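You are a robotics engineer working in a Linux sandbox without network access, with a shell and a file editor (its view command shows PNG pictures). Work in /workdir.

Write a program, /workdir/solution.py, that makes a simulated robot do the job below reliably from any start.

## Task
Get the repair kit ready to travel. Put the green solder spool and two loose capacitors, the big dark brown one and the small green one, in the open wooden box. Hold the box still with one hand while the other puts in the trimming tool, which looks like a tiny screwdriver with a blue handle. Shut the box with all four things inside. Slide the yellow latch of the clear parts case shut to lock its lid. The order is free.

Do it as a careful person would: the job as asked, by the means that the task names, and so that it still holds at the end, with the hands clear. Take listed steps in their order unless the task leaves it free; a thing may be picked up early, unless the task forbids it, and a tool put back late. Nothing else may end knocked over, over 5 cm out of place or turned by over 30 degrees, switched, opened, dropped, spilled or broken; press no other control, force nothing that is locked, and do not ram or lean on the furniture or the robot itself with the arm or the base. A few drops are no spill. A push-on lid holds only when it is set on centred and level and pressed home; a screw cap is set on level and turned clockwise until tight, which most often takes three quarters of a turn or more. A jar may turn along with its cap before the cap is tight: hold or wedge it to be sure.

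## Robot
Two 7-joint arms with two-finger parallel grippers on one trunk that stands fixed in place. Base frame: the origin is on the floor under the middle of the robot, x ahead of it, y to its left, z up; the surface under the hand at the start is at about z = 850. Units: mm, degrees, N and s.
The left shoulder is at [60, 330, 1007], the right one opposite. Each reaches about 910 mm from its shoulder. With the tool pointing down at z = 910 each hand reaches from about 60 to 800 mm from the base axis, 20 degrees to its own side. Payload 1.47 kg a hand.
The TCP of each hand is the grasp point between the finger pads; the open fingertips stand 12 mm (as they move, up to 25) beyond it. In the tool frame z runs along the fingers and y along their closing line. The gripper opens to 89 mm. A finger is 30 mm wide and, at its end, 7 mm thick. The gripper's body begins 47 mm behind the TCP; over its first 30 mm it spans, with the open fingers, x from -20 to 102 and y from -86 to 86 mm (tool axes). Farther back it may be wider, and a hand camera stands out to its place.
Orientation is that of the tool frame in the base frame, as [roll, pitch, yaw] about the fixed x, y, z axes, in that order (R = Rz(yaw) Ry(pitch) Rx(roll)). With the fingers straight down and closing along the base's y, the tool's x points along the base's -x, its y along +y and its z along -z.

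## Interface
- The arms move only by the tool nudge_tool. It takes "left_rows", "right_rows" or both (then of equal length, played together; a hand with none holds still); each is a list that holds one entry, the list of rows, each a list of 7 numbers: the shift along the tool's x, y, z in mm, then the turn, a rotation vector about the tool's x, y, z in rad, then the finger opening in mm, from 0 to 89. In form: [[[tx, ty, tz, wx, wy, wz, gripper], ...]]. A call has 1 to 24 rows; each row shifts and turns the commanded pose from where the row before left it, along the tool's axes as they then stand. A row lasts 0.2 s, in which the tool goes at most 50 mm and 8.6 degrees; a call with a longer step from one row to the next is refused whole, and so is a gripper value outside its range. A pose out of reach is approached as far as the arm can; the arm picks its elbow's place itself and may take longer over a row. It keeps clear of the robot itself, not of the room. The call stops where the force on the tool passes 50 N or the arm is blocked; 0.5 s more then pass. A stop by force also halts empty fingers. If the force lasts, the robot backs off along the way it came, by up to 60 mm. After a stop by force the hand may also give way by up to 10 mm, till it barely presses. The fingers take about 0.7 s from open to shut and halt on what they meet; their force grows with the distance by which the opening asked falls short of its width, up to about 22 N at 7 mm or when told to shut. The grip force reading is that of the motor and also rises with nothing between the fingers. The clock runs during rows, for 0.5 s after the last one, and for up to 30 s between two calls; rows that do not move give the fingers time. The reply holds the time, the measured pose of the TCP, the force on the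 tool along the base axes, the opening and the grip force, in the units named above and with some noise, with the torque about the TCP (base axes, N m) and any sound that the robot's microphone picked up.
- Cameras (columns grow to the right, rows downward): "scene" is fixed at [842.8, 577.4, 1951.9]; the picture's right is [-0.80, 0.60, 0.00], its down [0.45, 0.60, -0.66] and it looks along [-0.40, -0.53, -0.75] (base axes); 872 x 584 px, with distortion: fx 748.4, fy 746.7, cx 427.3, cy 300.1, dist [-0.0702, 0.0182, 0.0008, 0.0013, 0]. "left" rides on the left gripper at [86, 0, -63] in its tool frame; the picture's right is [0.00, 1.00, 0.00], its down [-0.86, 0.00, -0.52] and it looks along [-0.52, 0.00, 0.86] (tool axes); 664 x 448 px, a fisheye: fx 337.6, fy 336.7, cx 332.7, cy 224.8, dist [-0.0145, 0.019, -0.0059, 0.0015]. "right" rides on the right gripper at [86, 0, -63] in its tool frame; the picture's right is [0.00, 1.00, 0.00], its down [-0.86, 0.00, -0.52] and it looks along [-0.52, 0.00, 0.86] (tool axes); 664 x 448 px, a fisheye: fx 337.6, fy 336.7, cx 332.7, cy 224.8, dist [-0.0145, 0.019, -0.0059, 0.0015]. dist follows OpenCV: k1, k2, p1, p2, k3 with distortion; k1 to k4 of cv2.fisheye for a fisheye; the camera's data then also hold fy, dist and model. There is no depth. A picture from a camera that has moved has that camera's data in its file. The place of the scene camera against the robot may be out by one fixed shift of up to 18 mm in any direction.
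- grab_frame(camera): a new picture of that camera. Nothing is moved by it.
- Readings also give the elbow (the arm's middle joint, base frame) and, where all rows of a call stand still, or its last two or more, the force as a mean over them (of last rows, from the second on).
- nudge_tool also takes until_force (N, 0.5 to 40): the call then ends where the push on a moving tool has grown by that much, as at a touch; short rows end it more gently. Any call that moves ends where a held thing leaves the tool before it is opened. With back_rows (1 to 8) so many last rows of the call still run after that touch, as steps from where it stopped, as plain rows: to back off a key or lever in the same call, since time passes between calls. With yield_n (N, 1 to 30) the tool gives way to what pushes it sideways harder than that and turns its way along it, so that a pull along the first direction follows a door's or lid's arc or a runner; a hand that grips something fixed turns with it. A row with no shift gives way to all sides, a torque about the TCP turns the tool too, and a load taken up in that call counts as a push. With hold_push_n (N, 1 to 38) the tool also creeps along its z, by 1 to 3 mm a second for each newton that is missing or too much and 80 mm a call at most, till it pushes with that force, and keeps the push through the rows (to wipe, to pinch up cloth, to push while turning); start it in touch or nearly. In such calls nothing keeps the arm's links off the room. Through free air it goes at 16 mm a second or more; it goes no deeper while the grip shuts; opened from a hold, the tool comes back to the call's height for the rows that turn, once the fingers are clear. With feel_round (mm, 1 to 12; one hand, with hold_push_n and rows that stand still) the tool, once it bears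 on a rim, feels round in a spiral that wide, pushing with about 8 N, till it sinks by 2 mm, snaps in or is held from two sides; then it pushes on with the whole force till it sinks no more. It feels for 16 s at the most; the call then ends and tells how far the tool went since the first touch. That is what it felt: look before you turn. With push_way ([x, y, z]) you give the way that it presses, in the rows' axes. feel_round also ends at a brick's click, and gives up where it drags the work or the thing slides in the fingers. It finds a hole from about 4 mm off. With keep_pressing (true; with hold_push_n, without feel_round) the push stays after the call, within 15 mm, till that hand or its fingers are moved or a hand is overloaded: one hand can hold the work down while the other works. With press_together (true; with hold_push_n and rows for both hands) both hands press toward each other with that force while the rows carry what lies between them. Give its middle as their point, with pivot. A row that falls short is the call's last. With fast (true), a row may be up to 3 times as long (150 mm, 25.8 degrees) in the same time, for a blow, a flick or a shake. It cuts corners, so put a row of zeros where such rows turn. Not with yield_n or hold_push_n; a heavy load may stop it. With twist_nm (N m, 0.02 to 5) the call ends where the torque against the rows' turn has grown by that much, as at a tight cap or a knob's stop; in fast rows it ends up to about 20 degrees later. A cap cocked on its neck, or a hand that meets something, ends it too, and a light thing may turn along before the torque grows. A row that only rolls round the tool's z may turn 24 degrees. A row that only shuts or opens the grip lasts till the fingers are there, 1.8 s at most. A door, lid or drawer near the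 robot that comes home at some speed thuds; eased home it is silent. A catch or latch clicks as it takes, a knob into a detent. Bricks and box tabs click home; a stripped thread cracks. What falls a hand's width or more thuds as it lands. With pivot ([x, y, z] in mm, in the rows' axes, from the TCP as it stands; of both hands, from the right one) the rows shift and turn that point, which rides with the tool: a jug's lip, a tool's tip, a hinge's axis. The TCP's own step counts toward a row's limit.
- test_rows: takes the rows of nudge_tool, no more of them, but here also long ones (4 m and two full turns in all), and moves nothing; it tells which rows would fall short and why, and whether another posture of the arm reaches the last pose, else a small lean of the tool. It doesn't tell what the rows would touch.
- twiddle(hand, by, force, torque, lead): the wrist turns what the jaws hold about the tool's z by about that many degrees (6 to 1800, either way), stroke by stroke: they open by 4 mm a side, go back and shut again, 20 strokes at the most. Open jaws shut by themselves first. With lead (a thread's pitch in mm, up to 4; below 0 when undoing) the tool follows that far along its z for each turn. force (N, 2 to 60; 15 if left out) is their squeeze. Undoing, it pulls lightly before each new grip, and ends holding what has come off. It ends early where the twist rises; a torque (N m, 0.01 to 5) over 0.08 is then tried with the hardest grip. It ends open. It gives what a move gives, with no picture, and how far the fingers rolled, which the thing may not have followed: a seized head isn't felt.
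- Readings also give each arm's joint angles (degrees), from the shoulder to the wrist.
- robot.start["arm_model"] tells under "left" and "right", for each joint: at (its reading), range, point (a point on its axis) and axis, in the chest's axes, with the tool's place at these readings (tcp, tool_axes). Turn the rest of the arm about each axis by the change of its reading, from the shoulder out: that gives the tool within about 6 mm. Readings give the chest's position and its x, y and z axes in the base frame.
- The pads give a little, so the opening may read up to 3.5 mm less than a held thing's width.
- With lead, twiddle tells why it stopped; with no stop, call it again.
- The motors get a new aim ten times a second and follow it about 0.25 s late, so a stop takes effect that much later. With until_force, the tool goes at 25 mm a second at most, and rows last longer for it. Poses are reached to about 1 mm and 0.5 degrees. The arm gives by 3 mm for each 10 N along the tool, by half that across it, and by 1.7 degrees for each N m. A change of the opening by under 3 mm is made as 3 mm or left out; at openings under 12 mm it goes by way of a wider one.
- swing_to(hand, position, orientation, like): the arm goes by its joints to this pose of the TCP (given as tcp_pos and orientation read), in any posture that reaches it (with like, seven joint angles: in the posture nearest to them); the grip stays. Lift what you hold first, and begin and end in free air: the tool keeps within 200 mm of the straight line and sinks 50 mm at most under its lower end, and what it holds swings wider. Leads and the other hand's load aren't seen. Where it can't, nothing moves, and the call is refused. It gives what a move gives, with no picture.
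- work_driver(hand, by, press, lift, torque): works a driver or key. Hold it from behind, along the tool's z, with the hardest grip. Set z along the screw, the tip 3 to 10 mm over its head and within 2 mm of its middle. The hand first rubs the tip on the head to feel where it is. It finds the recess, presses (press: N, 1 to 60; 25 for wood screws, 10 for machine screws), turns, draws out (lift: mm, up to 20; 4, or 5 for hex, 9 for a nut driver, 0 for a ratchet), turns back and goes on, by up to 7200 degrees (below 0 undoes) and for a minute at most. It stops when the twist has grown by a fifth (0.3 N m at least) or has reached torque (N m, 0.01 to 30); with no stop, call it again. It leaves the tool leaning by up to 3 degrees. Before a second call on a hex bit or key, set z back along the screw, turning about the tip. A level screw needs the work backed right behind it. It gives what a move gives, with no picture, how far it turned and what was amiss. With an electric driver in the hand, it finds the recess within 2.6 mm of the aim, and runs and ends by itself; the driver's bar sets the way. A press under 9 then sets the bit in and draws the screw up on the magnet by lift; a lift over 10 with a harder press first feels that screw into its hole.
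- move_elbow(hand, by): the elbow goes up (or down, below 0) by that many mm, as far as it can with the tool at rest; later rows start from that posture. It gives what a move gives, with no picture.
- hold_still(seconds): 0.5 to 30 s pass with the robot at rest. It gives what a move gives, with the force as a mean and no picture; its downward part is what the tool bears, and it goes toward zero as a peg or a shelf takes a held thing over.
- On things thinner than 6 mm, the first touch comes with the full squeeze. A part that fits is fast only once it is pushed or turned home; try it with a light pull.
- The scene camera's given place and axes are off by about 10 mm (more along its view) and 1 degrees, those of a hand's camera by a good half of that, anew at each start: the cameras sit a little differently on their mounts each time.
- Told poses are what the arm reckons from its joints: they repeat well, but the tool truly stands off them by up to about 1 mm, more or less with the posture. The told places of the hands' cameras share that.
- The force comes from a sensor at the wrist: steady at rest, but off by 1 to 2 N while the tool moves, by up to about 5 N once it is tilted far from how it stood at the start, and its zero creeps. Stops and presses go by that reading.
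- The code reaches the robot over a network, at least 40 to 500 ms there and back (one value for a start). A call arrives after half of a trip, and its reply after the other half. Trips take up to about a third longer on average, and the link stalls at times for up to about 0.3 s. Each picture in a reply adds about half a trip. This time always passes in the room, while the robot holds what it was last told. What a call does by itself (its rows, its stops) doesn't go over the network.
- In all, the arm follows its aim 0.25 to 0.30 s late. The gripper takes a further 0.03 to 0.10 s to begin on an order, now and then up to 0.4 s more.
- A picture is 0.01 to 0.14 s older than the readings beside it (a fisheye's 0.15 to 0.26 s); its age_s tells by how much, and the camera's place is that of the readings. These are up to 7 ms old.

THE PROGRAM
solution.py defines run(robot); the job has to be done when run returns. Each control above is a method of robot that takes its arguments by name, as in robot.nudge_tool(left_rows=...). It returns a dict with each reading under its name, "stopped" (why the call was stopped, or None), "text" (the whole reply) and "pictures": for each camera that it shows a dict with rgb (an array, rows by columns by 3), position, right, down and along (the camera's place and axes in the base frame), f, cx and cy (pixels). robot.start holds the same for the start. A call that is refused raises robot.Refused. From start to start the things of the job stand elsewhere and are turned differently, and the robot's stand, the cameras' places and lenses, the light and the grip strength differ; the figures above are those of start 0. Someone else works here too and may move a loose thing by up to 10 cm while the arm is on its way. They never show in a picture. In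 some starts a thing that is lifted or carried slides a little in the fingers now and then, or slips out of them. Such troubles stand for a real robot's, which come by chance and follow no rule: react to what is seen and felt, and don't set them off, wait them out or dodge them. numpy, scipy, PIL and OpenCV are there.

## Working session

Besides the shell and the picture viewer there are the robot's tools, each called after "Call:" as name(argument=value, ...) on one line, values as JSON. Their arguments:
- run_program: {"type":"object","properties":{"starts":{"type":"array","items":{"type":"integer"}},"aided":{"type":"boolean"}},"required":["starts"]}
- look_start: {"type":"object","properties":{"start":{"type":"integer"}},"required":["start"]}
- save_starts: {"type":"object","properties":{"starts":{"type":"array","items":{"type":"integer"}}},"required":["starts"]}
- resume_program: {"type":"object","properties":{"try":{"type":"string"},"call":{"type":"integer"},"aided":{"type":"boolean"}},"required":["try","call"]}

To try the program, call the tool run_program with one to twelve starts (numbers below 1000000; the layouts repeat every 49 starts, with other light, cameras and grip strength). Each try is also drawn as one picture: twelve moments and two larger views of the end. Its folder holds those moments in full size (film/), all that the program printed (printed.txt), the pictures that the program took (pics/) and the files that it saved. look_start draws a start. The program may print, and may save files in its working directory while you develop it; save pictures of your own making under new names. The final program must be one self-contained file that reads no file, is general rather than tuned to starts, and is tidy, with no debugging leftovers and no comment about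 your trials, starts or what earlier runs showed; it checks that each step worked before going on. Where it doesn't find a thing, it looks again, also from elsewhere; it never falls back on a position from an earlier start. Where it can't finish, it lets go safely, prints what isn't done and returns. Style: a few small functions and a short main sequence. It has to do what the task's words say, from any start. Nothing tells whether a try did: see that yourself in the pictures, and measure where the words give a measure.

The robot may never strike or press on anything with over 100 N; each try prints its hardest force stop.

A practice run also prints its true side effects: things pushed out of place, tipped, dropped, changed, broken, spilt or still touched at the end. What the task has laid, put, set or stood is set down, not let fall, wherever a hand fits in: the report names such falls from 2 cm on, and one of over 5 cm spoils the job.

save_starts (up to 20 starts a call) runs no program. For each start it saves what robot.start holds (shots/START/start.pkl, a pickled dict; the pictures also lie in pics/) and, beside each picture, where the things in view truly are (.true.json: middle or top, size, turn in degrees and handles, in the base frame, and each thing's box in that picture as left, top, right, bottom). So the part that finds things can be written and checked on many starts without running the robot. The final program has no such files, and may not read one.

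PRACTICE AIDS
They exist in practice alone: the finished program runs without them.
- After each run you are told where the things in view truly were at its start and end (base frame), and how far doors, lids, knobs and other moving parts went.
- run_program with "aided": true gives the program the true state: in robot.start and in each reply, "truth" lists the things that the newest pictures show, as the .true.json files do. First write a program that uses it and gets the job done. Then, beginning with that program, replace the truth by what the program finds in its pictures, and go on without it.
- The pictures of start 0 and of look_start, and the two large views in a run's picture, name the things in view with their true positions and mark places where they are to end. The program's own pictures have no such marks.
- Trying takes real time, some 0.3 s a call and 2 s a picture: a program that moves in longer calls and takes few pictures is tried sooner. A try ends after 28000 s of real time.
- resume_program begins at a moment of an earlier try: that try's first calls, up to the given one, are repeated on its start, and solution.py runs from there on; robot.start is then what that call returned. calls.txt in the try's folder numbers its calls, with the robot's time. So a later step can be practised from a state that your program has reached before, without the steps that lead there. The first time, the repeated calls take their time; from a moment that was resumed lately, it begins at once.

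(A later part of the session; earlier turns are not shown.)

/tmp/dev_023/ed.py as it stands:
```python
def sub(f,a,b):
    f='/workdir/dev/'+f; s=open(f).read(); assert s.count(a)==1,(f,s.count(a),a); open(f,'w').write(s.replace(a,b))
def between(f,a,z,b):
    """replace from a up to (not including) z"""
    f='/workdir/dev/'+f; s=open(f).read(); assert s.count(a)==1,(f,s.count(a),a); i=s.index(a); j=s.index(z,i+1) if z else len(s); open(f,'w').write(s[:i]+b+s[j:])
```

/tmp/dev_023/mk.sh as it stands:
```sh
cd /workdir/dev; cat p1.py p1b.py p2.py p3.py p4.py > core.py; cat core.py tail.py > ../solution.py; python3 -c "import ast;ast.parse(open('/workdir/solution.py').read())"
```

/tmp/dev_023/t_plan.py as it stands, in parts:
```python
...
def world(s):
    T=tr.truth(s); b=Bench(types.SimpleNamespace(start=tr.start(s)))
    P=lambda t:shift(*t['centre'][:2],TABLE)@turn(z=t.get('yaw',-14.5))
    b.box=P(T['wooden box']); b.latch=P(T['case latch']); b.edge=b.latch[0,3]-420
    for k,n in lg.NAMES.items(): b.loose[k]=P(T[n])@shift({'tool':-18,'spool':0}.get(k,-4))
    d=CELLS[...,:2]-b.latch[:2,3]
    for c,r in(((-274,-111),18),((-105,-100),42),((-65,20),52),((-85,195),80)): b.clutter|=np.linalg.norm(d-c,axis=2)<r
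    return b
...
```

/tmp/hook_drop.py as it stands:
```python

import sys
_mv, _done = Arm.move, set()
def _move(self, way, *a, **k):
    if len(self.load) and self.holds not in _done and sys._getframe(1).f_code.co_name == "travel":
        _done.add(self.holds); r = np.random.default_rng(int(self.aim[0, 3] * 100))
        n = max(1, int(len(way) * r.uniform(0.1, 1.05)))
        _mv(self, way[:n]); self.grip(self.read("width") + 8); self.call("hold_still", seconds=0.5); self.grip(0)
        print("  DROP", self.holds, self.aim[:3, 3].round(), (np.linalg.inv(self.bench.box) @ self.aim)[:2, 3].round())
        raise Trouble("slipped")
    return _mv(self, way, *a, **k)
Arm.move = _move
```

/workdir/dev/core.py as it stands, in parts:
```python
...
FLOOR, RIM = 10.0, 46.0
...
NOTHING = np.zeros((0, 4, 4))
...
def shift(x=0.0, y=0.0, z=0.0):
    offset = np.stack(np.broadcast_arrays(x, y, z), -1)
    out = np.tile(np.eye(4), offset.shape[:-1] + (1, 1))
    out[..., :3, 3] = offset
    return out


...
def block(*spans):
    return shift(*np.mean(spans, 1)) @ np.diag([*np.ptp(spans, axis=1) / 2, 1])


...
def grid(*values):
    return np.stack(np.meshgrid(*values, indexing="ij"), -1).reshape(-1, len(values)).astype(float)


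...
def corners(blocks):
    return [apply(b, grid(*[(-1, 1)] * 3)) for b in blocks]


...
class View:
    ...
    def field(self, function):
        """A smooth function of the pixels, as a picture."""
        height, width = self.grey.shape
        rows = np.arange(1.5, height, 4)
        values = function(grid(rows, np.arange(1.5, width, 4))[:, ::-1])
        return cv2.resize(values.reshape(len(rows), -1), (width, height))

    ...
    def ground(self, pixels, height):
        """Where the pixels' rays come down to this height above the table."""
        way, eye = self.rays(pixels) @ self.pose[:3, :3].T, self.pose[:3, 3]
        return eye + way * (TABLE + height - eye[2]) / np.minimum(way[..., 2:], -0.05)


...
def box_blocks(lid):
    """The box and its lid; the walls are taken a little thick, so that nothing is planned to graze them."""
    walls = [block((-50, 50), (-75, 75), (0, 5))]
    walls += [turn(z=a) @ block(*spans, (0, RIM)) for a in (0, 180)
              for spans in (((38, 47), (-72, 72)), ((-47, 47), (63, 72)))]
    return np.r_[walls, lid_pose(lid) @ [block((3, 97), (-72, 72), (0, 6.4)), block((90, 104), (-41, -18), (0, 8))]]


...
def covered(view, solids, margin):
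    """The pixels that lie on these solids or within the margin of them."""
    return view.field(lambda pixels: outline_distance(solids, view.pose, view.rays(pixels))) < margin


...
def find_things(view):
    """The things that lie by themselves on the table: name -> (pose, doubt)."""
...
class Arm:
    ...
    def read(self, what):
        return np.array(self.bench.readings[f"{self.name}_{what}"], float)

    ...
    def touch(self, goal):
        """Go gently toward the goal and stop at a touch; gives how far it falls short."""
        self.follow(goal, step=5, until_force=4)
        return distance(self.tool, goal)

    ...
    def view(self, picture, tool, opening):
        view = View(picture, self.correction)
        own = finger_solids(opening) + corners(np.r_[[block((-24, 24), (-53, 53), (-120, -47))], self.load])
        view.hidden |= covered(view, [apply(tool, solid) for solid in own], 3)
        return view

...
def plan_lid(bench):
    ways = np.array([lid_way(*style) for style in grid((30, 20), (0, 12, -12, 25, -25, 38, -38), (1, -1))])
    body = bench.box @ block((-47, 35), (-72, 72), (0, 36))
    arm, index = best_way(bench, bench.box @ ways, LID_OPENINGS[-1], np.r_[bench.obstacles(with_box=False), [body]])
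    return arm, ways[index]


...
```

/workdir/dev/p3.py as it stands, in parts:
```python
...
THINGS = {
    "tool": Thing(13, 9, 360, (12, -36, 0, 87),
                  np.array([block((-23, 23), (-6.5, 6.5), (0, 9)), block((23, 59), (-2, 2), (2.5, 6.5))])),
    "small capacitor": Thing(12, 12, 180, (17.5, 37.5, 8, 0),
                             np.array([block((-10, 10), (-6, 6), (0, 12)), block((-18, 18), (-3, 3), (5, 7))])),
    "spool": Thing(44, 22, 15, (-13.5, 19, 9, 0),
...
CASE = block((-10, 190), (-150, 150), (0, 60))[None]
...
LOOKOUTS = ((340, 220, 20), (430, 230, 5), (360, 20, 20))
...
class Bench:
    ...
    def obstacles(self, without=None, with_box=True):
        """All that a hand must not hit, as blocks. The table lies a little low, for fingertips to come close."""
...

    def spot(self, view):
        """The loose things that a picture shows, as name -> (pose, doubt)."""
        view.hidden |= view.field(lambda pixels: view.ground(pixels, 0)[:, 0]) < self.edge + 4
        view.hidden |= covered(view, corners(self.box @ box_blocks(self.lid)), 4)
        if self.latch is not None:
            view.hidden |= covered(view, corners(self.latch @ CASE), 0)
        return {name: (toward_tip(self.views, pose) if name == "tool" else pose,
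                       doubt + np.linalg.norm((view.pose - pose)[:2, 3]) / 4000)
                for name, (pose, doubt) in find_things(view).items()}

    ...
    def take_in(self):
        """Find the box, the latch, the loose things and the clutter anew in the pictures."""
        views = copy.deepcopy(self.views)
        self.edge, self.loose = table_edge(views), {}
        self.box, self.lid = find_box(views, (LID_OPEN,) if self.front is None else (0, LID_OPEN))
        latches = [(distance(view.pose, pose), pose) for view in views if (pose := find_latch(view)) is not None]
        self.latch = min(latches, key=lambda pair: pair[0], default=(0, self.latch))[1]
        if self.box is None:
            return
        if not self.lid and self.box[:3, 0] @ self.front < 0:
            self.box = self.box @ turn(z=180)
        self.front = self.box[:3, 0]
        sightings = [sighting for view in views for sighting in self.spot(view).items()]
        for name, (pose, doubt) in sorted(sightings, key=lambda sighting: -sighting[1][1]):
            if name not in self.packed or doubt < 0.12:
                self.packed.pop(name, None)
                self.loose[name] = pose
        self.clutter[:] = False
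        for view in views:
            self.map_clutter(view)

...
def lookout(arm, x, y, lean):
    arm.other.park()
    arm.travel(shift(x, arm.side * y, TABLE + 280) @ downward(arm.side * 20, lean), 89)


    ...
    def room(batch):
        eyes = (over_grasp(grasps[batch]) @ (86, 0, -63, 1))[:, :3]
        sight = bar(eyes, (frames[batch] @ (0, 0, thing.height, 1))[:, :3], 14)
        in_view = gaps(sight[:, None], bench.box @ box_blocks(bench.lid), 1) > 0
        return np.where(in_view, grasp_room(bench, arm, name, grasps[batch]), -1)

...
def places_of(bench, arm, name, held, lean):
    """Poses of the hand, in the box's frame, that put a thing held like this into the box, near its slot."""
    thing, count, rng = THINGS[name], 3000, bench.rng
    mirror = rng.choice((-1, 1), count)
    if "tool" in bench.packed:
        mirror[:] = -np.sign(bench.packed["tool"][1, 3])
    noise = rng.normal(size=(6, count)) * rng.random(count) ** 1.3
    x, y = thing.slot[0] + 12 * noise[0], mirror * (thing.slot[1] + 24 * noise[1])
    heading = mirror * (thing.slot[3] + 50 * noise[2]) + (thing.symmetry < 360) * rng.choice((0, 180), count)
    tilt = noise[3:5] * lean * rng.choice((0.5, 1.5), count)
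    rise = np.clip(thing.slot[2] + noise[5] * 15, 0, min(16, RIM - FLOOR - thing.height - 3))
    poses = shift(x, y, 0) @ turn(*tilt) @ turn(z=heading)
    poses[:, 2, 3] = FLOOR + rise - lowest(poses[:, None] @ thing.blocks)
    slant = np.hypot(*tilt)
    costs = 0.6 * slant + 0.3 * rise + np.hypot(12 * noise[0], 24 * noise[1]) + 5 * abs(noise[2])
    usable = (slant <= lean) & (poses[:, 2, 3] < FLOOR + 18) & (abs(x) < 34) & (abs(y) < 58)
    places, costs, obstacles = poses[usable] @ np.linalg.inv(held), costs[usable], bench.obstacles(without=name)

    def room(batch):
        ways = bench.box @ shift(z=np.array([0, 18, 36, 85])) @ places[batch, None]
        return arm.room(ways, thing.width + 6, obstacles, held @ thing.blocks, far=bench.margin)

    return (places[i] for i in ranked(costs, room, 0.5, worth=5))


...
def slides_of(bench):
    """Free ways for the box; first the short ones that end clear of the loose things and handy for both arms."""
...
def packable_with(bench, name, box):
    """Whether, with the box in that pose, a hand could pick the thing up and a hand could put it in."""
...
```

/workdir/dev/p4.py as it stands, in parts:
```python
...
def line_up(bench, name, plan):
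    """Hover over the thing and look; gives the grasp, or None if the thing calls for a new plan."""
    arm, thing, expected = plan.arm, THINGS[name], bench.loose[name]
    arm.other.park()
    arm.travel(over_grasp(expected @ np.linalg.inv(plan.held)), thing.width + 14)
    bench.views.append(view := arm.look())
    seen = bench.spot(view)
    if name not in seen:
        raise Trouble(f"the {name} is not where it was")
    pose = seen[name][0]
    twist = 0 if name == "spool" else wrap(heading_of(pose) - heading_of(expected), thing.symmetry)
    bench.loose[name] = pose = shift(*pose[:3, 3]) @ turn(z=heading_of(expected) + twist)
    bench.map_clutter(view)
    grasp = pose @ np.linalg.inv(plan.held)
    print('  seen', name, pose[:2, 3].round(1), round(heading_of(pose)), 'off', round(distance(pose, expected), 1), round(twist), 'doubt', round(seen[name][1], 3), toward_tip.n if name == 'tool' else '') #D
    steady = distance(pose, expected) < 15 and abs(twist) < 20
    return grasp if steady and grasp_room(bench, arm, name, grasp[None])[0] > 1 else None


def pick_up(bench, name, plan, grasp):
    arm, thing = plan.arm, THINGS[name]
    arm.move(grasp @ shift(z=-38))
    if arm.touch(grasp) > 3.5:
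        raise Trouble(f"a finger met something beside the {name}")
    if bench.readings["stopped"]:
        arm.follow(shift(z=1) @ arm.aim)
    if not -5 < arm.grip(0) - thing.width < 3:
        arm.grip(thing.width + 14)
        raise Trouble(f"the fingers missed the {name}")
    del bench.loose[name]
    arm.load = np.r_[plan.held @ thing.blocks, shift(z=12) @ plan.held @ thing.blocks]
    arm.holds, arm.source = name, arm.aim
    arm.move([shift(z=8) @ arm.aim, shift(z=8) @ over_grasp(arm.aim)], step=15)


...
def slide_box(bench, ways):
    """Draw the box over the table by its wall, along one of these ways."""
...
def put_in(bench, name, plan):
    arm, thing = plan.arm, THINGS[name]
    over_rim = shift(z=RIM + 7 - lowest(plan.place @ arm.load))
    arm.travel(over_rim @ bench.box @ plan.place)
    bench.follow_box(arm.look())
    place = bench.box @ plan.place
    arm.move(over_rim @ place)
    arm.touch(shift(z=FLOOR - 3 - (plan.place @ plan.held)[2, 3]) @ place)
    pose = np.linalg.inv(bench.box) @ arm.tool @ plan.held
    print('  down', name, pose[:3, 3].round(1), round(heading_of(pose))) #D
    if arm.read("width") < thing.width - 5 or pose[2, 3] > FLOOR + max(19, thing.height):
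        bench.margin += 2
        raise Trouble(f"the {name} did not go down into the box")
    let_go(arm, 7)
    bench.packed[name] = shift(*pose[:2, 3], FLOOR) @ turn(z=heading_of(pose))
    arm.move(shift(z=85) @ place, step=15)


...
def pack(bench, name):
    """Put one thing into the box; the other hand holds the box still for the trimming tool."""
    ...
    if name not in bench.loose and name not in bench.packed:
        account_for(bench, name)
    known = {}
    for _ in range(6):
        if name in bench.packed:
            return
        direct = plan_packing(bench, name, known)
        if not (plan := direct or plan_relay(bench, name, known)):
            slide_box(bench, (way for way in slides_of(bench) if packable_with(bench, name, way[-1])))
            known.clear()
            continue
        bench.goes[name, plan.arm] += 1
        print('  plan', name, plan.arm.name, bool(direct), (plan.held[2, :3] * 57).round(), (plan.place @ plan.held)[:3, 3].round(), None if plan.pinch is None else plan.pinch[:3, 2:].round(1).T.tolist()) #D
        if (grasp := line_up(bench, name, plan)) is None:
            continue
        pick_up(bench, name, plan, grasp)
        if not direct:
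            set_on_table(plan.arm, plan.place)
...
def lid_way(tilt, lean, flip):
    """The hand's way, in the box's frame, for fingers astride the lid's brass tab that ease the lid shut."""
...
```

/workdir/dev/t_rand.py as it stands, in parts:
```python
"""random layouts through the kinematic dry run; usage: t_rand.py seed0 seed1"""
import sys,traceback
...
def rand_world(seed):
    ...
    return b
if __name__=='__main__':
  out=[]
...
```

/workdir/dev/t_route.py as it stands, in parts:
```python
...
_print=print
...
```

View /tmp/a.png

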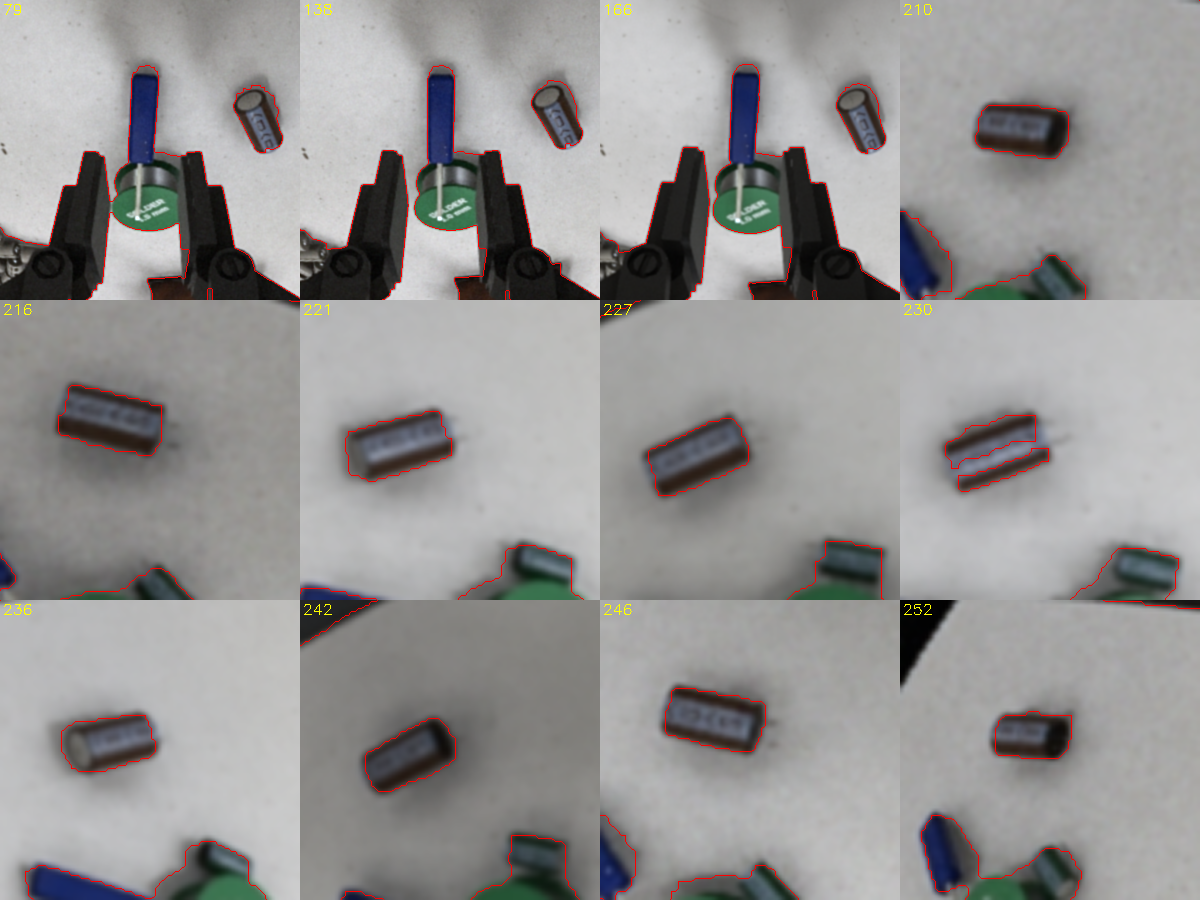

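```bash
cd /workdir/dev; python3 - <<'E'
from ed import *
between('p3.py','    def spot(self, view):','        return {name: (toward_tip','''    def spot(self, view, besides):
        """The loose things that a picture shows besides these known ones, as name -> (pose, doubt)."""
        known = [self.box @ box_blocks(self.lid), NOTHING if self.latch is None else self.latch @ CASE]
        known += [self.loose[name] @ THINGS[name].blocks for name in besides]
        view.hidden |= covered(view, corners(np.concatenate(known)), 4)
        view.hidden |= view.field(lambda pixels: view.ground(pixels, 0)[:, 0]) < self.edge + 4
''')
sub('p3.py','''                for name, (pose, doubt) in find_things(view).items()}''','''                for name, (pose, doubt) in find_things(view).items() if name not in besides}''')
between('p3.py','        sightings = [sighting for view in views for sighting in self.spot(view).items()]','        self.clutter[:] = False','''        for _ in range(2):
            sightings = [sighting for view in views for sighting in self.spot(view, self.loose).items()]
            for name, (pose, doubt) in sorted(sightings, key=lambda sighting: -sighting[1][1]):
                if name not in self.packed or doubt < 0.12:
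                    self.packed.pop(name, None)
                    self.loose[name] = pose
''')
sub('p4.py','seen = bench.spot(view)','seen = bench.spot(view, set(bench.loose) - {name})')
sub('p3.py','''    rise = np.clip(thing.slot[2] + noise[5] * 15, 0, min(16, RIM - FLOOR - thing.height - 3))
''','''    most = min(16 if lean < 30 else 24, RIM - FLOOR - thing.height - 3)
    rise = np.clip(thing.slot[2] + noise[5] * max(15, lean), 0, most)
''')
sub('p3.py','(poses[:, 2, 3] < FLOOR + 18)','(poses[:, 2, 3] < FLOOR + max(18, most + 2))')
sub('p4.py','''    if arm.read("width") < thing.width - 5 or pose[2, 3] > FLOOR + max(19, thing.height):
''','''    if arm.read("width") < thing.width - 5 or pose[2, 3] > max(FLOOR + 19, FLOOR + thing.height, planned + 3):
''')
sub('p4.py','''    arm.touch(shift(z=FLOOR - 3 - (plan.place @ plan.held)[2, 3]) @ place)
''','''    arm.touch(shift(z=FLOOR - 3 - planned) @ place)
''')
sub('p4.py','''    arm, thing = plan.arm, THINGS[name]
    over_rim''','''    arm, thing, planned = plan.arm, THINGS[name], (plan.place @ plan.held)[2, 3]
    over_rim''')
sub('p4.py','''            slide_box(bench, (way for way in slides_of(bench) if packable_with(bench, name, way[-1])))
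''','''            ways = itertools.islice(slides_of(bench), 20)
            slide_box(bench, (way for way in ways if packable_with(bench, name, way[-1])))
''')
E
sh mk.sh; cat > _a.py <<'E'
import sys
src=open('t_rand.py').read()
exec(src[:src.index("if __name__")])
def print(*a,**k): pass
# tool last
for s in (13,3,5,8,17,20):
    b=world(s); b.readings=dict(b.readings); t=time.time()
    try:
        for a in b.arms: lookout(a,*LOOKOUTS[-1])
        for k in list(THINGS)[::-1]: pack(b,k)
        _print(s,'ok',{k[:3]:p[:2,3].round().tolist() for k,p in b.packed.items()},round(time.time()-t),flush=True)
    except Trouble as e: _print(s,k,e,round(time.time()-t),flush=True)
E
(OMP_NUM_THREADS=1 timeout 560 python3 _a.py > /tmp/r1.txt 2>&1 &) ; cat > _b.py <<'E'
import sys
src=open('t_rand.py').read()
exec(src[:src.index("if __name__")])
def report(b):
    st=grid((30, 20), (0, 12, -12, 25, -25, 38, -38), (1, -1))
    ways = np.array([lid_way(*style) for style in st]); body = b.box @ block((-47, 35), (-72, 72), (0, 36))
    ob=np.r_[b.obstacles(with_box=False), [body]]
    for a in b.arms: _print(a.name,a.room(b.box@ways,70,ob).round().astype(int).tolist())
b=rand_world(2048); b.loose={}; report(b)
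b=world(9); b.loose={}; report(b)
E
python3 _b.py; sleep 400; cat /tmp/r1.txt
```

```text
left [-18, -18, -16, -16, -18, -18, -13, -13, -9, -9, -6, -6, 1, 1, -18, -18, -16, -16, -18, -18, -13, -13, -9, -9, -6, -6, 1, 1]
right [-53, -53, -48, -48, -43, -43, -56, -56, -12, -12, -66, -66, -7, -8, -53, -53, -48, -48, -43, -43, -56, -56, -12, -12, -66, -66, -7, -8]
left [-99, 8, -99, 8, -99, 8, -99, 8, -99, 8, -99, -99, -99, -99, -99, 8, -99, 8, 8, 8, -99, 8, 8, 8, -99, -99, 8, 8]
right [8, -99, 8, 8, -99, -99, 8, 8, -99, -99, 8, 8, -99, -99, 8, 8, 8, 8, -99, -99, 8, 8, -99, -99, 8, 8, -99, -99]
13 ok {'big': [-10.0, 34.0], 'spo': [-13.0, -19.0], 'sma': [19.0, 38.0], 'too': [11.0, 26.0]} 19
3 ok {'big': [-10.0, -34.0], 'spo': [-12.0, 19.0], 'sma': [14.0, -37.0], 'too': [14.0, -35.0]} 7
5 ok {'big': [-10.0, 35.0], 'spo': [-13.0, -18.0], 'sma': [19.0, 38.0], 'too': [10.0, -35.0]} 7
8 ok {'big': [-10.0, -34.0], 'spo': [-13.0, 19.0], 'sma': [14.0, -37.0], 'too': [10.0, -31.0]} 13
17 ok {'big': [-10.0, -34.0], 'spo': [-12.0, 19.0], 'sma': [14.0, -37.0], 'too': [15.0, 35.0]} 35
20 ok {'big': [-10.0, -34.0], 'spo': [-12.0, 19.0], 'sma': [14.0, -37.0], 'too': [3.0, 36.0]} 13
```

```bash
cd /workdir/dev; python3 - <<'E'
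from ed import *
sub('p4.py','''    ways = np.array([lid_way(*style) for style in grid((30, 20), (0, 12, -12, 25, -25, 38, -38), (1, -1))])''','''    ways = np.array([lid_way(*style) for style in grid((30, 20, 8), (0, 12, -12, 25, -25, 38, -38), (1, -1))])''')
E
sh mk.sh; cat core.py /tmp/hook_drop.py tail.py | sed 's/grid((30, 20, 8), (0, 12/grid((8,), (0, 12/' > ../solution.py
```

```text
(no output)
```

Call:
run_program(starts=[62,63,64])

```text
start 62: the program ran to its end; ended at 869 s after 431 calls; force stops 0; side effects: none; picture: runs/029_start62/film.png
truly, at the start (base frame, mm): solder spool middle [298.0, -33.0, 861.0], turned -170.0 degrees; wooden box top [339.0, 173.0, 860.0], turned 161.0 degrees; 4700 microfarad radial capacitor middle [221.0, -51.0, 859.0], turned 93.0 degrees; wooden box middle [339.0, 173.0, 873.0], turned 161.0 degrees; 470 microfarad 50 volt radial capacitor middle [345.0, -262.0, 856.0], turned 132.0 degrees; trimming tool middle [387.0, -166.0, 854.0], turned 50.0 degrees; wooden box lid middle [399.0, 152.0, 942.0], turned to 105.0 degrees (shut 0.0, open 105.0); case latch middle [574.0, -199.0, 907.0], slid to 0.0 (shut 12.0, open 0.0); film capacitor middle [486.0, -144.0, 854.0], turned -136.0 degrees; 1000 microfarad axial capacitor middle [473.0, -69.0, 857.0], turned -26.0 degrees; film capacitor middle [493.0, -177.0, 854.0], turned -3.0 degrees; 1000 microfarad axial capacitor middle [492.0, -85.0, 860.0], turned 46.0 degrees; 1000 microfarad axial capacitor middle [450.0, -34.0, 857.0], turned -14.0 degrees; film capacitor middle [520.0, -194.0, 861.0], turned -109.0 degrees; film capacitor middle [506.0, -149.0, 854.0], turned 67.0 degrees; 1000 microfarad axial capacitor middle [476.0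, -54.0, 860.0], turned 157.0 degrees
truly, at the end (base frame, mm): wooden box top [333.0, 175.0, 860.0], turned 161.0 degrees; wooden box middle [333.0, 175.0, 873.0], turned 161.0 degrees; wooden box lid middle [333.0, 175.0, 900.0], turned to -0.0 degrees (shut 0.0, open 105.0); case latch middle [589.0, -200.0, 907.0], slid to 12.4 (shut 12.0, open 0.0); tester cover middle [464.0, 672.0, 920.0], turned to -0.0 degrees (shut 0.0, open 100.0); parts scale tare button middle [439.0, 795.0, 869.0], slid to -0.0 (shut 0.0, open 2.0); alcohol pump dish middle [400.0, -1000.0, 929.0], slid to -0.0 (shut 0.0, open 7.0); tester start key middle [458.0, 585.0, 902.0], slid to -0.0 (shut 0.0, open 2.0)
truly, parts that move: wooden box lid turns from 0 (shut) to 105 (open) degrees: 105 at the start, -0 to 105 on the way, -0 at the end; case latch slides from 12 (shut) to 0 (open) mm: 0 at the start, 0 to 12.5 on the way, 12.4 at the end; tester cover turns from 0 (shut) to 100 (open) degrees: -0 at the start, -0 to -0 on the way, -0 at the end; parts scale tare button slides from 0 (shut) to 2 (open) mm: -0 at the start, -0 to -0 on the way, -0 at the end; alcohol pump dish slides from 0 (shut) to 7 (open) mm: -0 at the start, -0 to -0 on the way, -0 at the end; tester start key slides from 0 (shut) to 2 (open) mm: -0 at the start, -0 to -0 on the way, -0 at the end; tester switch slides from 0 (shut) to 14 (open) mm: 0 at the start, 0 to 0 on the way, 0 at the end; tester dial turns from 0 (shut) to 120 (open) degrees: 0 at the start, 0 to 0 on the way, 0 at the end
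pack: no way to make room by moving the box
pack: no way to make room by moving the box
pack: slipped
pack: slipped
pack: slipped
close_box: the left hand did not get there (None)
The repair kit is ready to travel.
cpu 153 calls 432

start 63: the program ran to its end; ended at 712 s after 366 calls; force stops 0; side effects: 4700 microfarad radial capacitor was let fall 5 cm into its place; picture: runs/029_start63/film.png
truly, at the start (base frame, mm): solder spool middle [328.0, -191.0, 861.0], turned 151.0 degrees; wooden box top [327.0, 221.0, 860.0], turned -72.0 degrees; 4700 microfarad radial capacitor middle [193.0, 89.0, 859.0], turned 42.0 degrees; wooden box middle [327.0, 221.0, 873.0], turned -72.0 degrees; 470 microfarad 50 volt radial capacitor middle [350.0, -63.0, 856.0], turned 22.0 degrees; trimming tool middle [181.0, -24.0, 854.0], turned -73.0 degrees; wooden box lid middle [307.0, 282.0, 942.0], turned to 105.0 degrees (shut 0.0, open 105.0); case latch middle [574.0, -199.0, 907.0], slid to 0.0 (shut 12.0, open 0.0); 680 microfarad radial capacitor middle [529.0, -314.0, 856.0], turned 48.0 degrees; 680 microfarad radial capacitor middle [518.0, -354.0, 856.0], turned -118.0 degrees; 680 microfarad radial capacitor middle [505.0, -310.0, 859.0], turned 128.0 degrees; 680 microfarad radial capacitor middle [491.0, -312.0, 860.0], turned 128.0 degrees; 680 microfarad radial capacitor middle [527.0, -289.0, 856.0], turned 80.0 degrees; 680 microfarad radial capacitor middle [494.0, -344.0, 856.0], turned -142.0 degrees; 680 microfarad radial capacitor middle [484.0, -325.0, 860.0], turned 96.0 degrees; 680 microfarad radial capacitor middle [517.0, -279.0, 856.0], turned 80.0 degrees
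truly, at the end (base frame, mm): wooden box top [330.0, 208.0, 860.0], turned -73.0 degrees; wooden box middle [330.0, 208.0, 873.0], turned -73.0 degrees; wooden box lid middle [330.0, 207.0, 900.0], turned to -0.0 degrees (shut 0.0, open 105.0); case latch middle [588.0, -202.0, 907.0], slid to 12.5 (shut 12.0, open 0.0); tester cover middle [464.0, 672.0, 920.0], turned to -0.0 degrees (shut 0.0, open 100.0); parts scale tare button middle [439.0, 795.0, 869.0], slid to -0.0 (shut 0.0, open 2.0); alcohol pump dish middle [400.0, -1000.0, 929.0], slid to -0.0 (shut 0.0, open 7.0); tester start key middle [458.0, 585.0, 902.0], slid to -0.0 (shut 0.0, open 2.0)
truly, parts that move: wooden box lid turns from 0 (shut) to 105 (open) degrees: 105 at the start, -0 to 105 on the way, -0 at the end; case latch slides from 12 (shut) to 0 (open) mm: 0 at the start, 0 to 12.5 on the way, 12.5 at the end; tester cover turns from 0 (shut) to 100 (open) degrees: -0 at the start, -0 to -0 on the way, -0 at the end; parts scale tare button slides from 0 (shut) to 2 (open) mm: -0 at the start, -0 to -0 on the way, -0 at the end; tester start key slides from 0 (shut) to 2 (open) mm: -0 at the start, -0 to -0 on the way, -0 at the end; alcohol pump dish slides from 0 (shut) to 7 (open) mm: -0 at the start, -0 to -0 on the way, -0 at the end; tester switch slides from 0 (shut) to 14 (open) mm: 0 at the start, 0 to 0 on the way, 0 at the end; tester dial turns from 0 (shut) to 120 (open) degrees: 0 at the start, 0 to 0 on the way, 0 at the end
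pack: slipped
pack: slipped
pack: slipped
pack: slipped
close_box: the left hand did not get there (stopped in row 5 (left hand): the held thing left the tool; the commanded pose is now the measured one)
The repair kit is ready to travel.
cpu 122 calls 367

start 64: the program ran to its end; ended at 788 s after 373 calls; force stops 0; side effects: none; picture: runs/029_start64/film.png
truly, at the start (base frame, mm): solder spool middle [357.0, 49.0, 861.0], turned -85.0 degrees; wooden box top [348.0, 196.0, 860.0], turned 136.0 degrees; 4700 microfarad radial capacitor middle [282.0, -39.0, 859.0], turned 55.0 degrees; wooden box middle [348.0, 196.0, 873.0], turned 136.0 degrees; 470 microfarad 50 volt radial capacitor middle [415.0, -262.0, 856.0], turned -126.0 degrees; trimming tool middle [434.0, -360.0, 854.0], turned -60.0 degrees; wooden box lid middle [394.0, 151.0, 942.0], turned to 105.0 degrees (shut 0.0, open 105.0); case latch middle [624.0, -199.0, 907.0], slid to 0.0 (shut 12.0, open 0.0); empty label core middle [350.0, -310.0, 863.0], turned -90.0 degrees; 1000 microfarad axial capacitor middle [478.0, 35.0, 862.0], turned 22.0 degrees; 1000 microfarad axial capacitor middle [510.0, 53.0, 858.0], turned 33.0 degrees; 1000 microfarad axial capacitor middle [489.0, 22.0, 857.0], turned -160.0 degrees; film capacitor middle [536.0, -144.0, 854.0], turned -136.0 degrees; 1000 microfarad axial capacitor middle [475.0, 2.0, 857.0], turned -27.0 degrees; 1000 microfarad axial capacitor middle [523.0, -69.0, 857.0], turned -26.0 degrees; 680 microfarad radial capacitor middle [501.0, -290.0, 856.0], turned -95.0 degrees
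truly, at the end (base frame, mm): wooden box top [333.0, 207.0, 860.0], turned 137.0 degrees; wooden box middle [333.0, 207.0, 873.0], turned 137.0 degrees; wooden box lid middle [333.0, 208.0, 900.0], turned to -0.0 degrees (shut 0.0, open 105.0); case latch middle [639.0, -202.0, 907.0], slid to 12.5 (shut 12.0, open 0.0)
truly, parts that move: wooden box lid turns from 0 (shut) to 105 (open) degrees: 105 at the start, -0 to 105 on the way, -0 at the end; case latch slides from 12 (shut) to 0 (open) mm: 0 at the start, 0 to 12.5 on the way, 12.5 at the end; tester cover turns from 0 (shut) to 100 (open) degrees: -0 at the start, -0 to -0 on the way, -0 at the end; tester switch slides from 0 (shut) to 14 (open) mm: 0 at the start, 0 to 0 on the way, 0 at the end; parts case lid turns from 0 (shut) to 180 (open) degrees: -0 at the start, -0 to -0 on the way, -0 at the end
pack: slipped
pack: slipped
pack: slipped
pack: slipped
close_box: the left hand did not get there (None)
The repair kit is ready to travel.
cpu 64 calls 373
```

```bash
cd /workdir; cat dev/mk.sh; wc -l dev/p*.py dev/tail.py; cat dev/p4.py
```

```text
cd /workdir/dev; cat p1.py p1b.py p2.py p3.py p4.py > core.py; cat core.py tail.py > ../solution.py; python3 -c "import ast;ast.parse(open('/workdir/solution.py').read())"
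  234 dev/p1.py
  189 dev/p1b.py
  244 dev/p2.py
  331 dev/p3.py
  333 dev/p4.py
    8 dev/pics.py
   33 dev/tail.py
 1372 total


# ---------------------------------------------------------------- steps

LID_ANGLES = np.r_[np.arange(LID_OPEN - 5, 20, -5), np.arange(20, -1, -4)]
LID_OPENINGS = np.interp(LID_ANGLES, (20, 100), (70, 28))


def line_up(bench, name, plan):
    """Hover over the thing and look; gives the grasp, or None if the thing calls for a new plan."""
    arm, thing, expected = plan.arm, THINGS[name], bench.loose[name]
    arm.other.park()
    arm.travel(over_grasp(expected @ np.linalg.inv(plan.held)), thing.width + 14)
    bench.views.append(view := arm.look())
    seen = bench.spot(view, set(bench.loose) - {name})
    if name not in seen:
        raise Trouble(f"the {name} is not where it was")
    pose = seen[name][0]
    twist = 0 if name == "spool" else wrap(heading_of(pose) - heading_of(expected), thing.symmetry)
    bench.loose[name] = pose = shift(*pose[:3, 3]) @ turn(z=heading_of(expected) + twist)
    bench.map_clutter(view)
    grasp = pose @ np.linalg.inv(plan.held)
    print('  seen', name, pose[:2, 3].round(1), round(heading_of(pose)), 'off', round(distance(pose, expected), 1), round(twist), 'doubt', round(seen[name][1], 3), toward_tip.n if name == 'tool' else '') #D
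    steady = distance(pose, expected) < 15 and abs(twist) < 20
    return grasp if steady and grasp_room(bench, arm, name, grasp[None])[0] > 1 else None


def pick_up(bench, name, plan, grasp):
    arm, thing = plan.arm, THINGS[name]
    arm.move(grasp @ shift(z=-38))
    if arm.touch(grasp) > 3.5:
        raise Trouble(f"a finger met something beside the {name}")
    if bench.readings["stopped"]:
        arm.follow(shift(z=1) @ arm.aim)
    if not -5 < arm.grip(0) - thing.width < 3:
        arm.grip(thing.width + 14)
        raise Trouble(f"the fingers missed the {name}")
    del bench.loose[name]
    arm.load = np.r_[plan.held @ thing.blocks, shift(z=12) @ plan.held @ thing.blocks]
    arm.holds, arm.source = name, arm.aim
    arm.move([shift(z=8) @ arm.aim, shift(z=8) @ over_grasp(arm.aim)], step=15)


def let_go(arm, spare):
    arm.follow(shift(z=0.7) @ arm.aim)
    arm.grip(min(89, arm.read("width") + spare))
    arm.load = NOTHING


def set_on_table(arm, pose):
    """Put what the hand holds down on the table, with the hand in that pose."""
    arm.travel(shift(z=8) @ over_grasp(pose))
    arm.move(shift(z=8) @ pose @ shift(z=-30))
    if arm.touch(shift(z=8) @ pose) < 3:
        arm.touch(shift(z=-3) @ pose)
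    let_go(arm, 14)
    arm.move(over_grasp(arm.aim))


def stand_aside(bench, arm):
    """Make way, with the load low over the table, for the other hand to come to the box."""
    y = bench.box[1, 3] + arm.side * 280
    if arm.side * (arm.aim[1, 3] - y) < 0:
        x, heading = grid((340, 400), np.arange(0, 360, 30)).T
        spots = shift(x, y, TABLE + 100) @ downward(heading)
        spots = spots[arm.room(spots[:, None], 20, bench.obstacles(), arm.load, far=20) > 15]
        if len(spots):
            arm.travel(spots[np.argmin(abs(arm.solve(spots)[0][:, 6] - arm.read("joint angles")[6]))])


def hold_box(bench, arm, pinch):
    arm.travel(over_pinch(bench.box @ pinch), 20)
    bench.follow_box(arm.look())
    arm.move(over_pinch(bench.box @ pinch))
    if arm.touch(bench.box @ pinch) > 3 or not 2.5 < arm.grip(0) < 9:
        raise Trouble("the fingers did not get hold of the box's wall")


def release_box(arm):
    arm.grip(20)
    arm.move(over_pinch(arm.aim), step=15)


def slide_box(bench, ways):
    """Draw the box over the table by its wall, along one of these ways."""
    arm, pinch, way = plan_slide(bench, ways)
    print('  slide', arm.name, (np.linalg.inv(bench.box) @ way[-1])[:2, 3].round(), round(wrap(heading_of(way[-1]) - heading_of(bench.box))), pinch[:3, 2:].round(1).T.tolist()) #D
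    arm.other.park()
    hold_box(bench, arm, pinch)
    if bench.box_home is None:
        bench.box_home = bench.box
    arm.move(way @ pinch)
    bench.box = way[-1]
    release_box(arm)
    bench.follow_box(arm.look())


def put_in(bench, name, plan):
    arm, thing, planned = plan.arm, THINGS[name], (plan.place @ plan.held)[2, 3]
    over_rim = shift(z=RIM + 7 - lowest(plan.place @ arm.load))
    arm.travel(over_rim @ bench.box @ plan.place)
    bench.follow_box(arm.look())
    place = bench.box @ plan.place
    arm.move(over_rim @ place)
    arm.touch(shift(z=FLOOR - 3 - planned) @ place)
    pose = np.linalg.inv(bench.box) @ arm.tool @ plan.held
    print('  down', name, pose[:3, 3].round(1), round(heading_of(pose))) #D
    if arm.read("width") < thing.width - 5 or pose[2, 3] > max(FLOOR + 19, FLOOR + thing.height, planned + 3):
        bench.margin += 2
        raise Trouble(f"the {name} did not go down into the box")
    let_go(arm, 7)
    bench.packed[name] = shift(*pose[:2, 3], FLOOR) @ turn(z=heading_of(pose))
    arm.move(shift(z=85) @ place, step=15)


def account_for(bench, name):
    """A thing that is nowhere on the table is in the box if it slipped from the fingers right above it."""
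    if name in bench.dropped:
        spot = (np.linalg.inv(bench.box) @ bench.dropped.pop(name))[:2, 3]
        if (abs(spot) < (55, 80)).all():
            bench.packed[name] = shift(*np.clip(spot, (-20, -45), (20, 45)), FLOOR) @ turn(z=THINGS[name].slot[3])
            return
    raise Trouble(f"the {name} is not in sight")


def pack(bench, name):
    """Put one thing into the box; the other hand holds the box still for the trimming tool."""
    if bench.box is not None and not bench.lid:
        reopen_lid(bench)
    if bench.box is None or not bench.lid:
        raise Trouble("no open box is in sight")
    if name not in bench.loose and name not in bench.packed:
        account_for(bench, name)
    known = {}
    for _ in range(6):
        if name in bench.packed:
            return
        direct = plan_packing(bench, name, known)
        if not (plan := direct or plan_relay(bench, name, known)):
            ways = itertools.islice(slides_of(bench), 20)
            slide_box(bench, (way for way in ways if packable_with(bench, name, way[-1])))
            known.clear()
            continue
        bench.goes[name, plan.arm] += 1
        print('  plan', name, plan.arm.name, bool(direct), (plan.held[2, :3] * 57).round(), (plan.place @ plan.held)[:3, 3].round(), None if plan.pinch is None else plan.pinch[:3, 2:].round(1).T.tolist()) #D
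        if (grasp := line_up(bench, name, plan)) is None:
            continue
        pick_up(bench, name, plan, grasp)
        if not direct:
            set_on_table(plan.arm, plan.place)
            bench.loose[name] = plan.place @ plan.held
        elif plan.pinch is None:
            put_in(bench, name, plan)
        else:
            stand_aside(bench, plan.arm)
            hold_box(bench, plan.arm.other, plan.pinch)
            put_in(bench, name, plan)
            plan.arm.park()
            release_box(plan.arm.other)
    if name not in bench.packed:
        raise Trouble(f"the {name} does not keep still")


def lid_way(tilt, lean, flip):
    """The hand's way, in the box's frame, for fingers astride the lid's brass tab that ease the lid shut."""
    tips = (lid_pose(LID_ANGLES) @ (104, -29.5, 2.5, 1))[:, :3]
    turned = turn(y=np.interp(LID_ANGLES, (25, 100), (tilt, -8))) @ downward(flip * 90, 0, lean)
    way = shift(*tips.T) @ turned @ shift(0, flip * LID_OPENINGS / 2, 15 - fingertip(LID_OPENINGS))
    clear = shift(x=12) @ way[-1]
    return np.r_[[way[0] @ shift(z=-70)], way, [clear, clear @ shift(z=-20), shift(x=10, z=70) @ clear]]


def best_way(bench, ways, opening, obstacles):
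    """The first of these ways of the hand that an arm can follow freely; gives (arm, index)."""
    arms = sorted(bench.arms, key=lambda arm: abs(np.linalg.norm(ways[0, -1, :2, 3] - arm.points[0, :2]) - 420))
    for (index, way), arm in itertools.product(enumerate(ways), arms):
        if arm.room(way[None], opening, obstacles)[0] > 2:
            arm.other.park()
            return arm, index
    raise Trouble("neither hand can get there")


def plan_lid(bench):
    ways = np.array([lid_way(*style) for style in grid((30, 20, 8), (0, 12, -12, 25, -25, 38, -38), (1, -1))])
    body = bench.box @ block((-47, 35), (-72, 72), (0, 36))
    arm, index = best_way(bench, bench.box @ ways, LID_OPENINGS[-1], np.r_[bench.obstacles(with_box=False), [body]])
    return arm, ways[index]


def reopen_lid(bench):
    """Lift a lid that has fallen shut too early."""
    arm, way = plan_lid(bench)
    arm.travel(bench.box @ way[-1], LID_OPENINGS[-1])
    bench.follow_box(arm.look())
    way = bench.box @ way[::-1]
    arm.move(way[1])
    if arm.touch(way[2]) > 3:
        raise Trouble("a finger met something in front of the box")
    arm.move(way[3:-1], LID_OPENINGS[::-1], step=3)
    bench.lid = LID_OPEN
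    arm.move(way[-1], step=15)
    survey(bench)


def shut_lid(bench):
    arm, way = plan_lid(bench)
    arm.travel(bench.box @ way[0], LID_OPENINGS[0])
    bench.follow_box(arm.look())
    way = bench.box @ way
    arm.move(way[0])
    if arm.touch(way[1]) > 3:
        raise Trouble("a finger met the lid's edge")
    bench.lid = 0.0
    arm.move(way[2:-6], LID_OPENINGS[1:-3], step=6)
    arm.move(way[-6:-2], step=0.4)
    arm.move(way[-2:], step=15)


def lid_gap(bench):
    """Touch the top of the lid near its front; gives how far it stands above its shut height."""
    heights = RIM + 6.4 + fingertip(20) + np.array([40, 8])
    ways = bench.box @ shift(25, 0, heights) @ downward(np.arange(4) * 90)[:, None]
    arm, index = best_way(bench, ways, 20, bench.obstacles())
    arm.travel(ways[index, 0], 20)
    gap = arm.touch(shift(z=-12) @ ways[index, 1]) - 4
    arm.move(ways[index, 0])
    return gap


def case_shift(before, after, latch):
    """How far the parts case has moved along the latch's way between two pictures from one place."""
    points = apply(latch, grid(np.arange(-14, 90), np.arange(-120, 121), (35,))).reshape(104, -1, 3)
    a, b = (sample(np.where(view.hidden | (view.grey > 1), np.nan, view.grey), view.pixels(points))
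            for view in (before, after))
    a[:45, 75:166] = np.nan
    return min(range(-4, 20), key=lambda dx: np.nanmean(abs(a[4:-20] - b[4 + dx:dx - 20])))


def lock_case(bench):
    """Press on the yellow latch, which also holds the light case down, and slide it shut."""
    if bench.latch is None:
        raise Trouble("the latch is not in sight")
    ways = shift(z=60 + fingertip(20) + np.array([45, 6])) @ downward(np.array([180, 0]))[:, None]
    arm, index = best_way(bench, bench.latch @ ways, 20, bench.obstacles())
    hover, ready = bench.latch @ ways[index, 0], ways[index, 1]
    arm.travel(hover, 20)
    first = arm.look()
    start = latch = find_latch(first)
    slid = 0
    for _ in range(3):
        if latch is None:
            raise Trouble("the latch is not where it was")
        arm.move(shift(z=8) @ latch @ ready)
        if not 1 < arm.touch(shift(z=-11) @ latch @ ready) < 9:
            raise Trouble("the fingers did not land on the latch")
        arm.follow(shift(*latch[:3, 0] * (15 - slid)) @ arm.aim, step=1, hold_push_n=15)
        arm.move([shift(z=15) @ arm.tool, hover], step=15)
        view = arm.look()
        if (latch := find_latch(view)) is not None:
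            dragged = case_shift(first, view, start)
            slid = (np.linalg.inv(start) @ latch)[0, 3] - dragged
            print('  latch', (np.linalg.inv(start) @ latch)[:2, 3].round(1), 'slid', round(slid, 1)) #D
            if slid > 11 or dragged > 8:
                return
    raise Trouble("the latch does not slide")


def close_box(bench):
    for name in THINGS:
        if name not in bench.packed:
            pack(bench, name)
    if bench.box is None:
        raise Trouble("the box is not in sight")
    if bench.lid:
        if bench.box_home is not None:
            slide_box(bench, [way_of_box(bench.box, bench.box_home)])
            bench.box_home = None
        shut_lid(bench)
    gap = lid_gap(bench)
    print('  lid gap', round(gap, 1)) #D
    if not -2.5 < gap < 4.5:
        raise Trouble("the lid does not lie flat on the box")


def free_hands(bench):
    """Back off with both hands, put back what one still holds, and park them."""
    for arm in bench.arms:
        if len(arm.load) and arm.grip(0) < 2:
            bench.dropped[arm.holds], arm.load = arm.tool, NOTHING
        if not len(arm.load) and arm.opening == 0:
            arm.grip(20)
        if arm.aim[2, 3] < TABLE + 150:
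            arm.follow(shift(z=50) @ arm.aim if len(arm.load) else arm.aim @ shift(z=-50), step=15)
        if "other arm" in bench.readings["text"]:
            arm.follow(shift(*45 * unit(arm.aim[:2, 3] - arm.other.points[0, :2])) @ arm.aim, step=48)
    first, second = sorted(bench.arms, key=lambda arm: len(arm.load))
    with contextlib.suppress(Trouble):
        first.park()
    if len(second.load):
        set_on_table(second, second.source)
    second.park()
    first.park()


def attempt(bench, step, *arguments):
    """Try a step a few times, looking the table over anew after each trouble; gives whether it worked."""
    for count in range(4):
        try:
            if bench.troubled:
                free_hands(bench)
                survey(bench, thorough=count == 2)
                bench.troubled = False
            step(bench, *arguments)
            return True
        except (Trouble, ValueError, bench.robot.Refused) as trouble:
            print(f"{step.__name__}: {trouble}")
            bench.troubled = True
    return False


def run(robot):
    bench = Bench(robot)
    for name in 2 * list(THINGS):
        if name not in bench.packed:
            attempt(bench, pack, name)
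    undone = [f"the {name} is not in the box" for name in THINGS if name not in bench.packed]
    if undone or not attempt(bench, close_box):
        undone.append("the box is not shut")
    if not attempt(bench, lock_case):
        undone.append("the parts case is not locked")
    bench.troubled = False
    attempt(bench, free_hands)
    print("Not done: " + "; ".join(undone) if undone else "The repair kit is ready to travel.")
```

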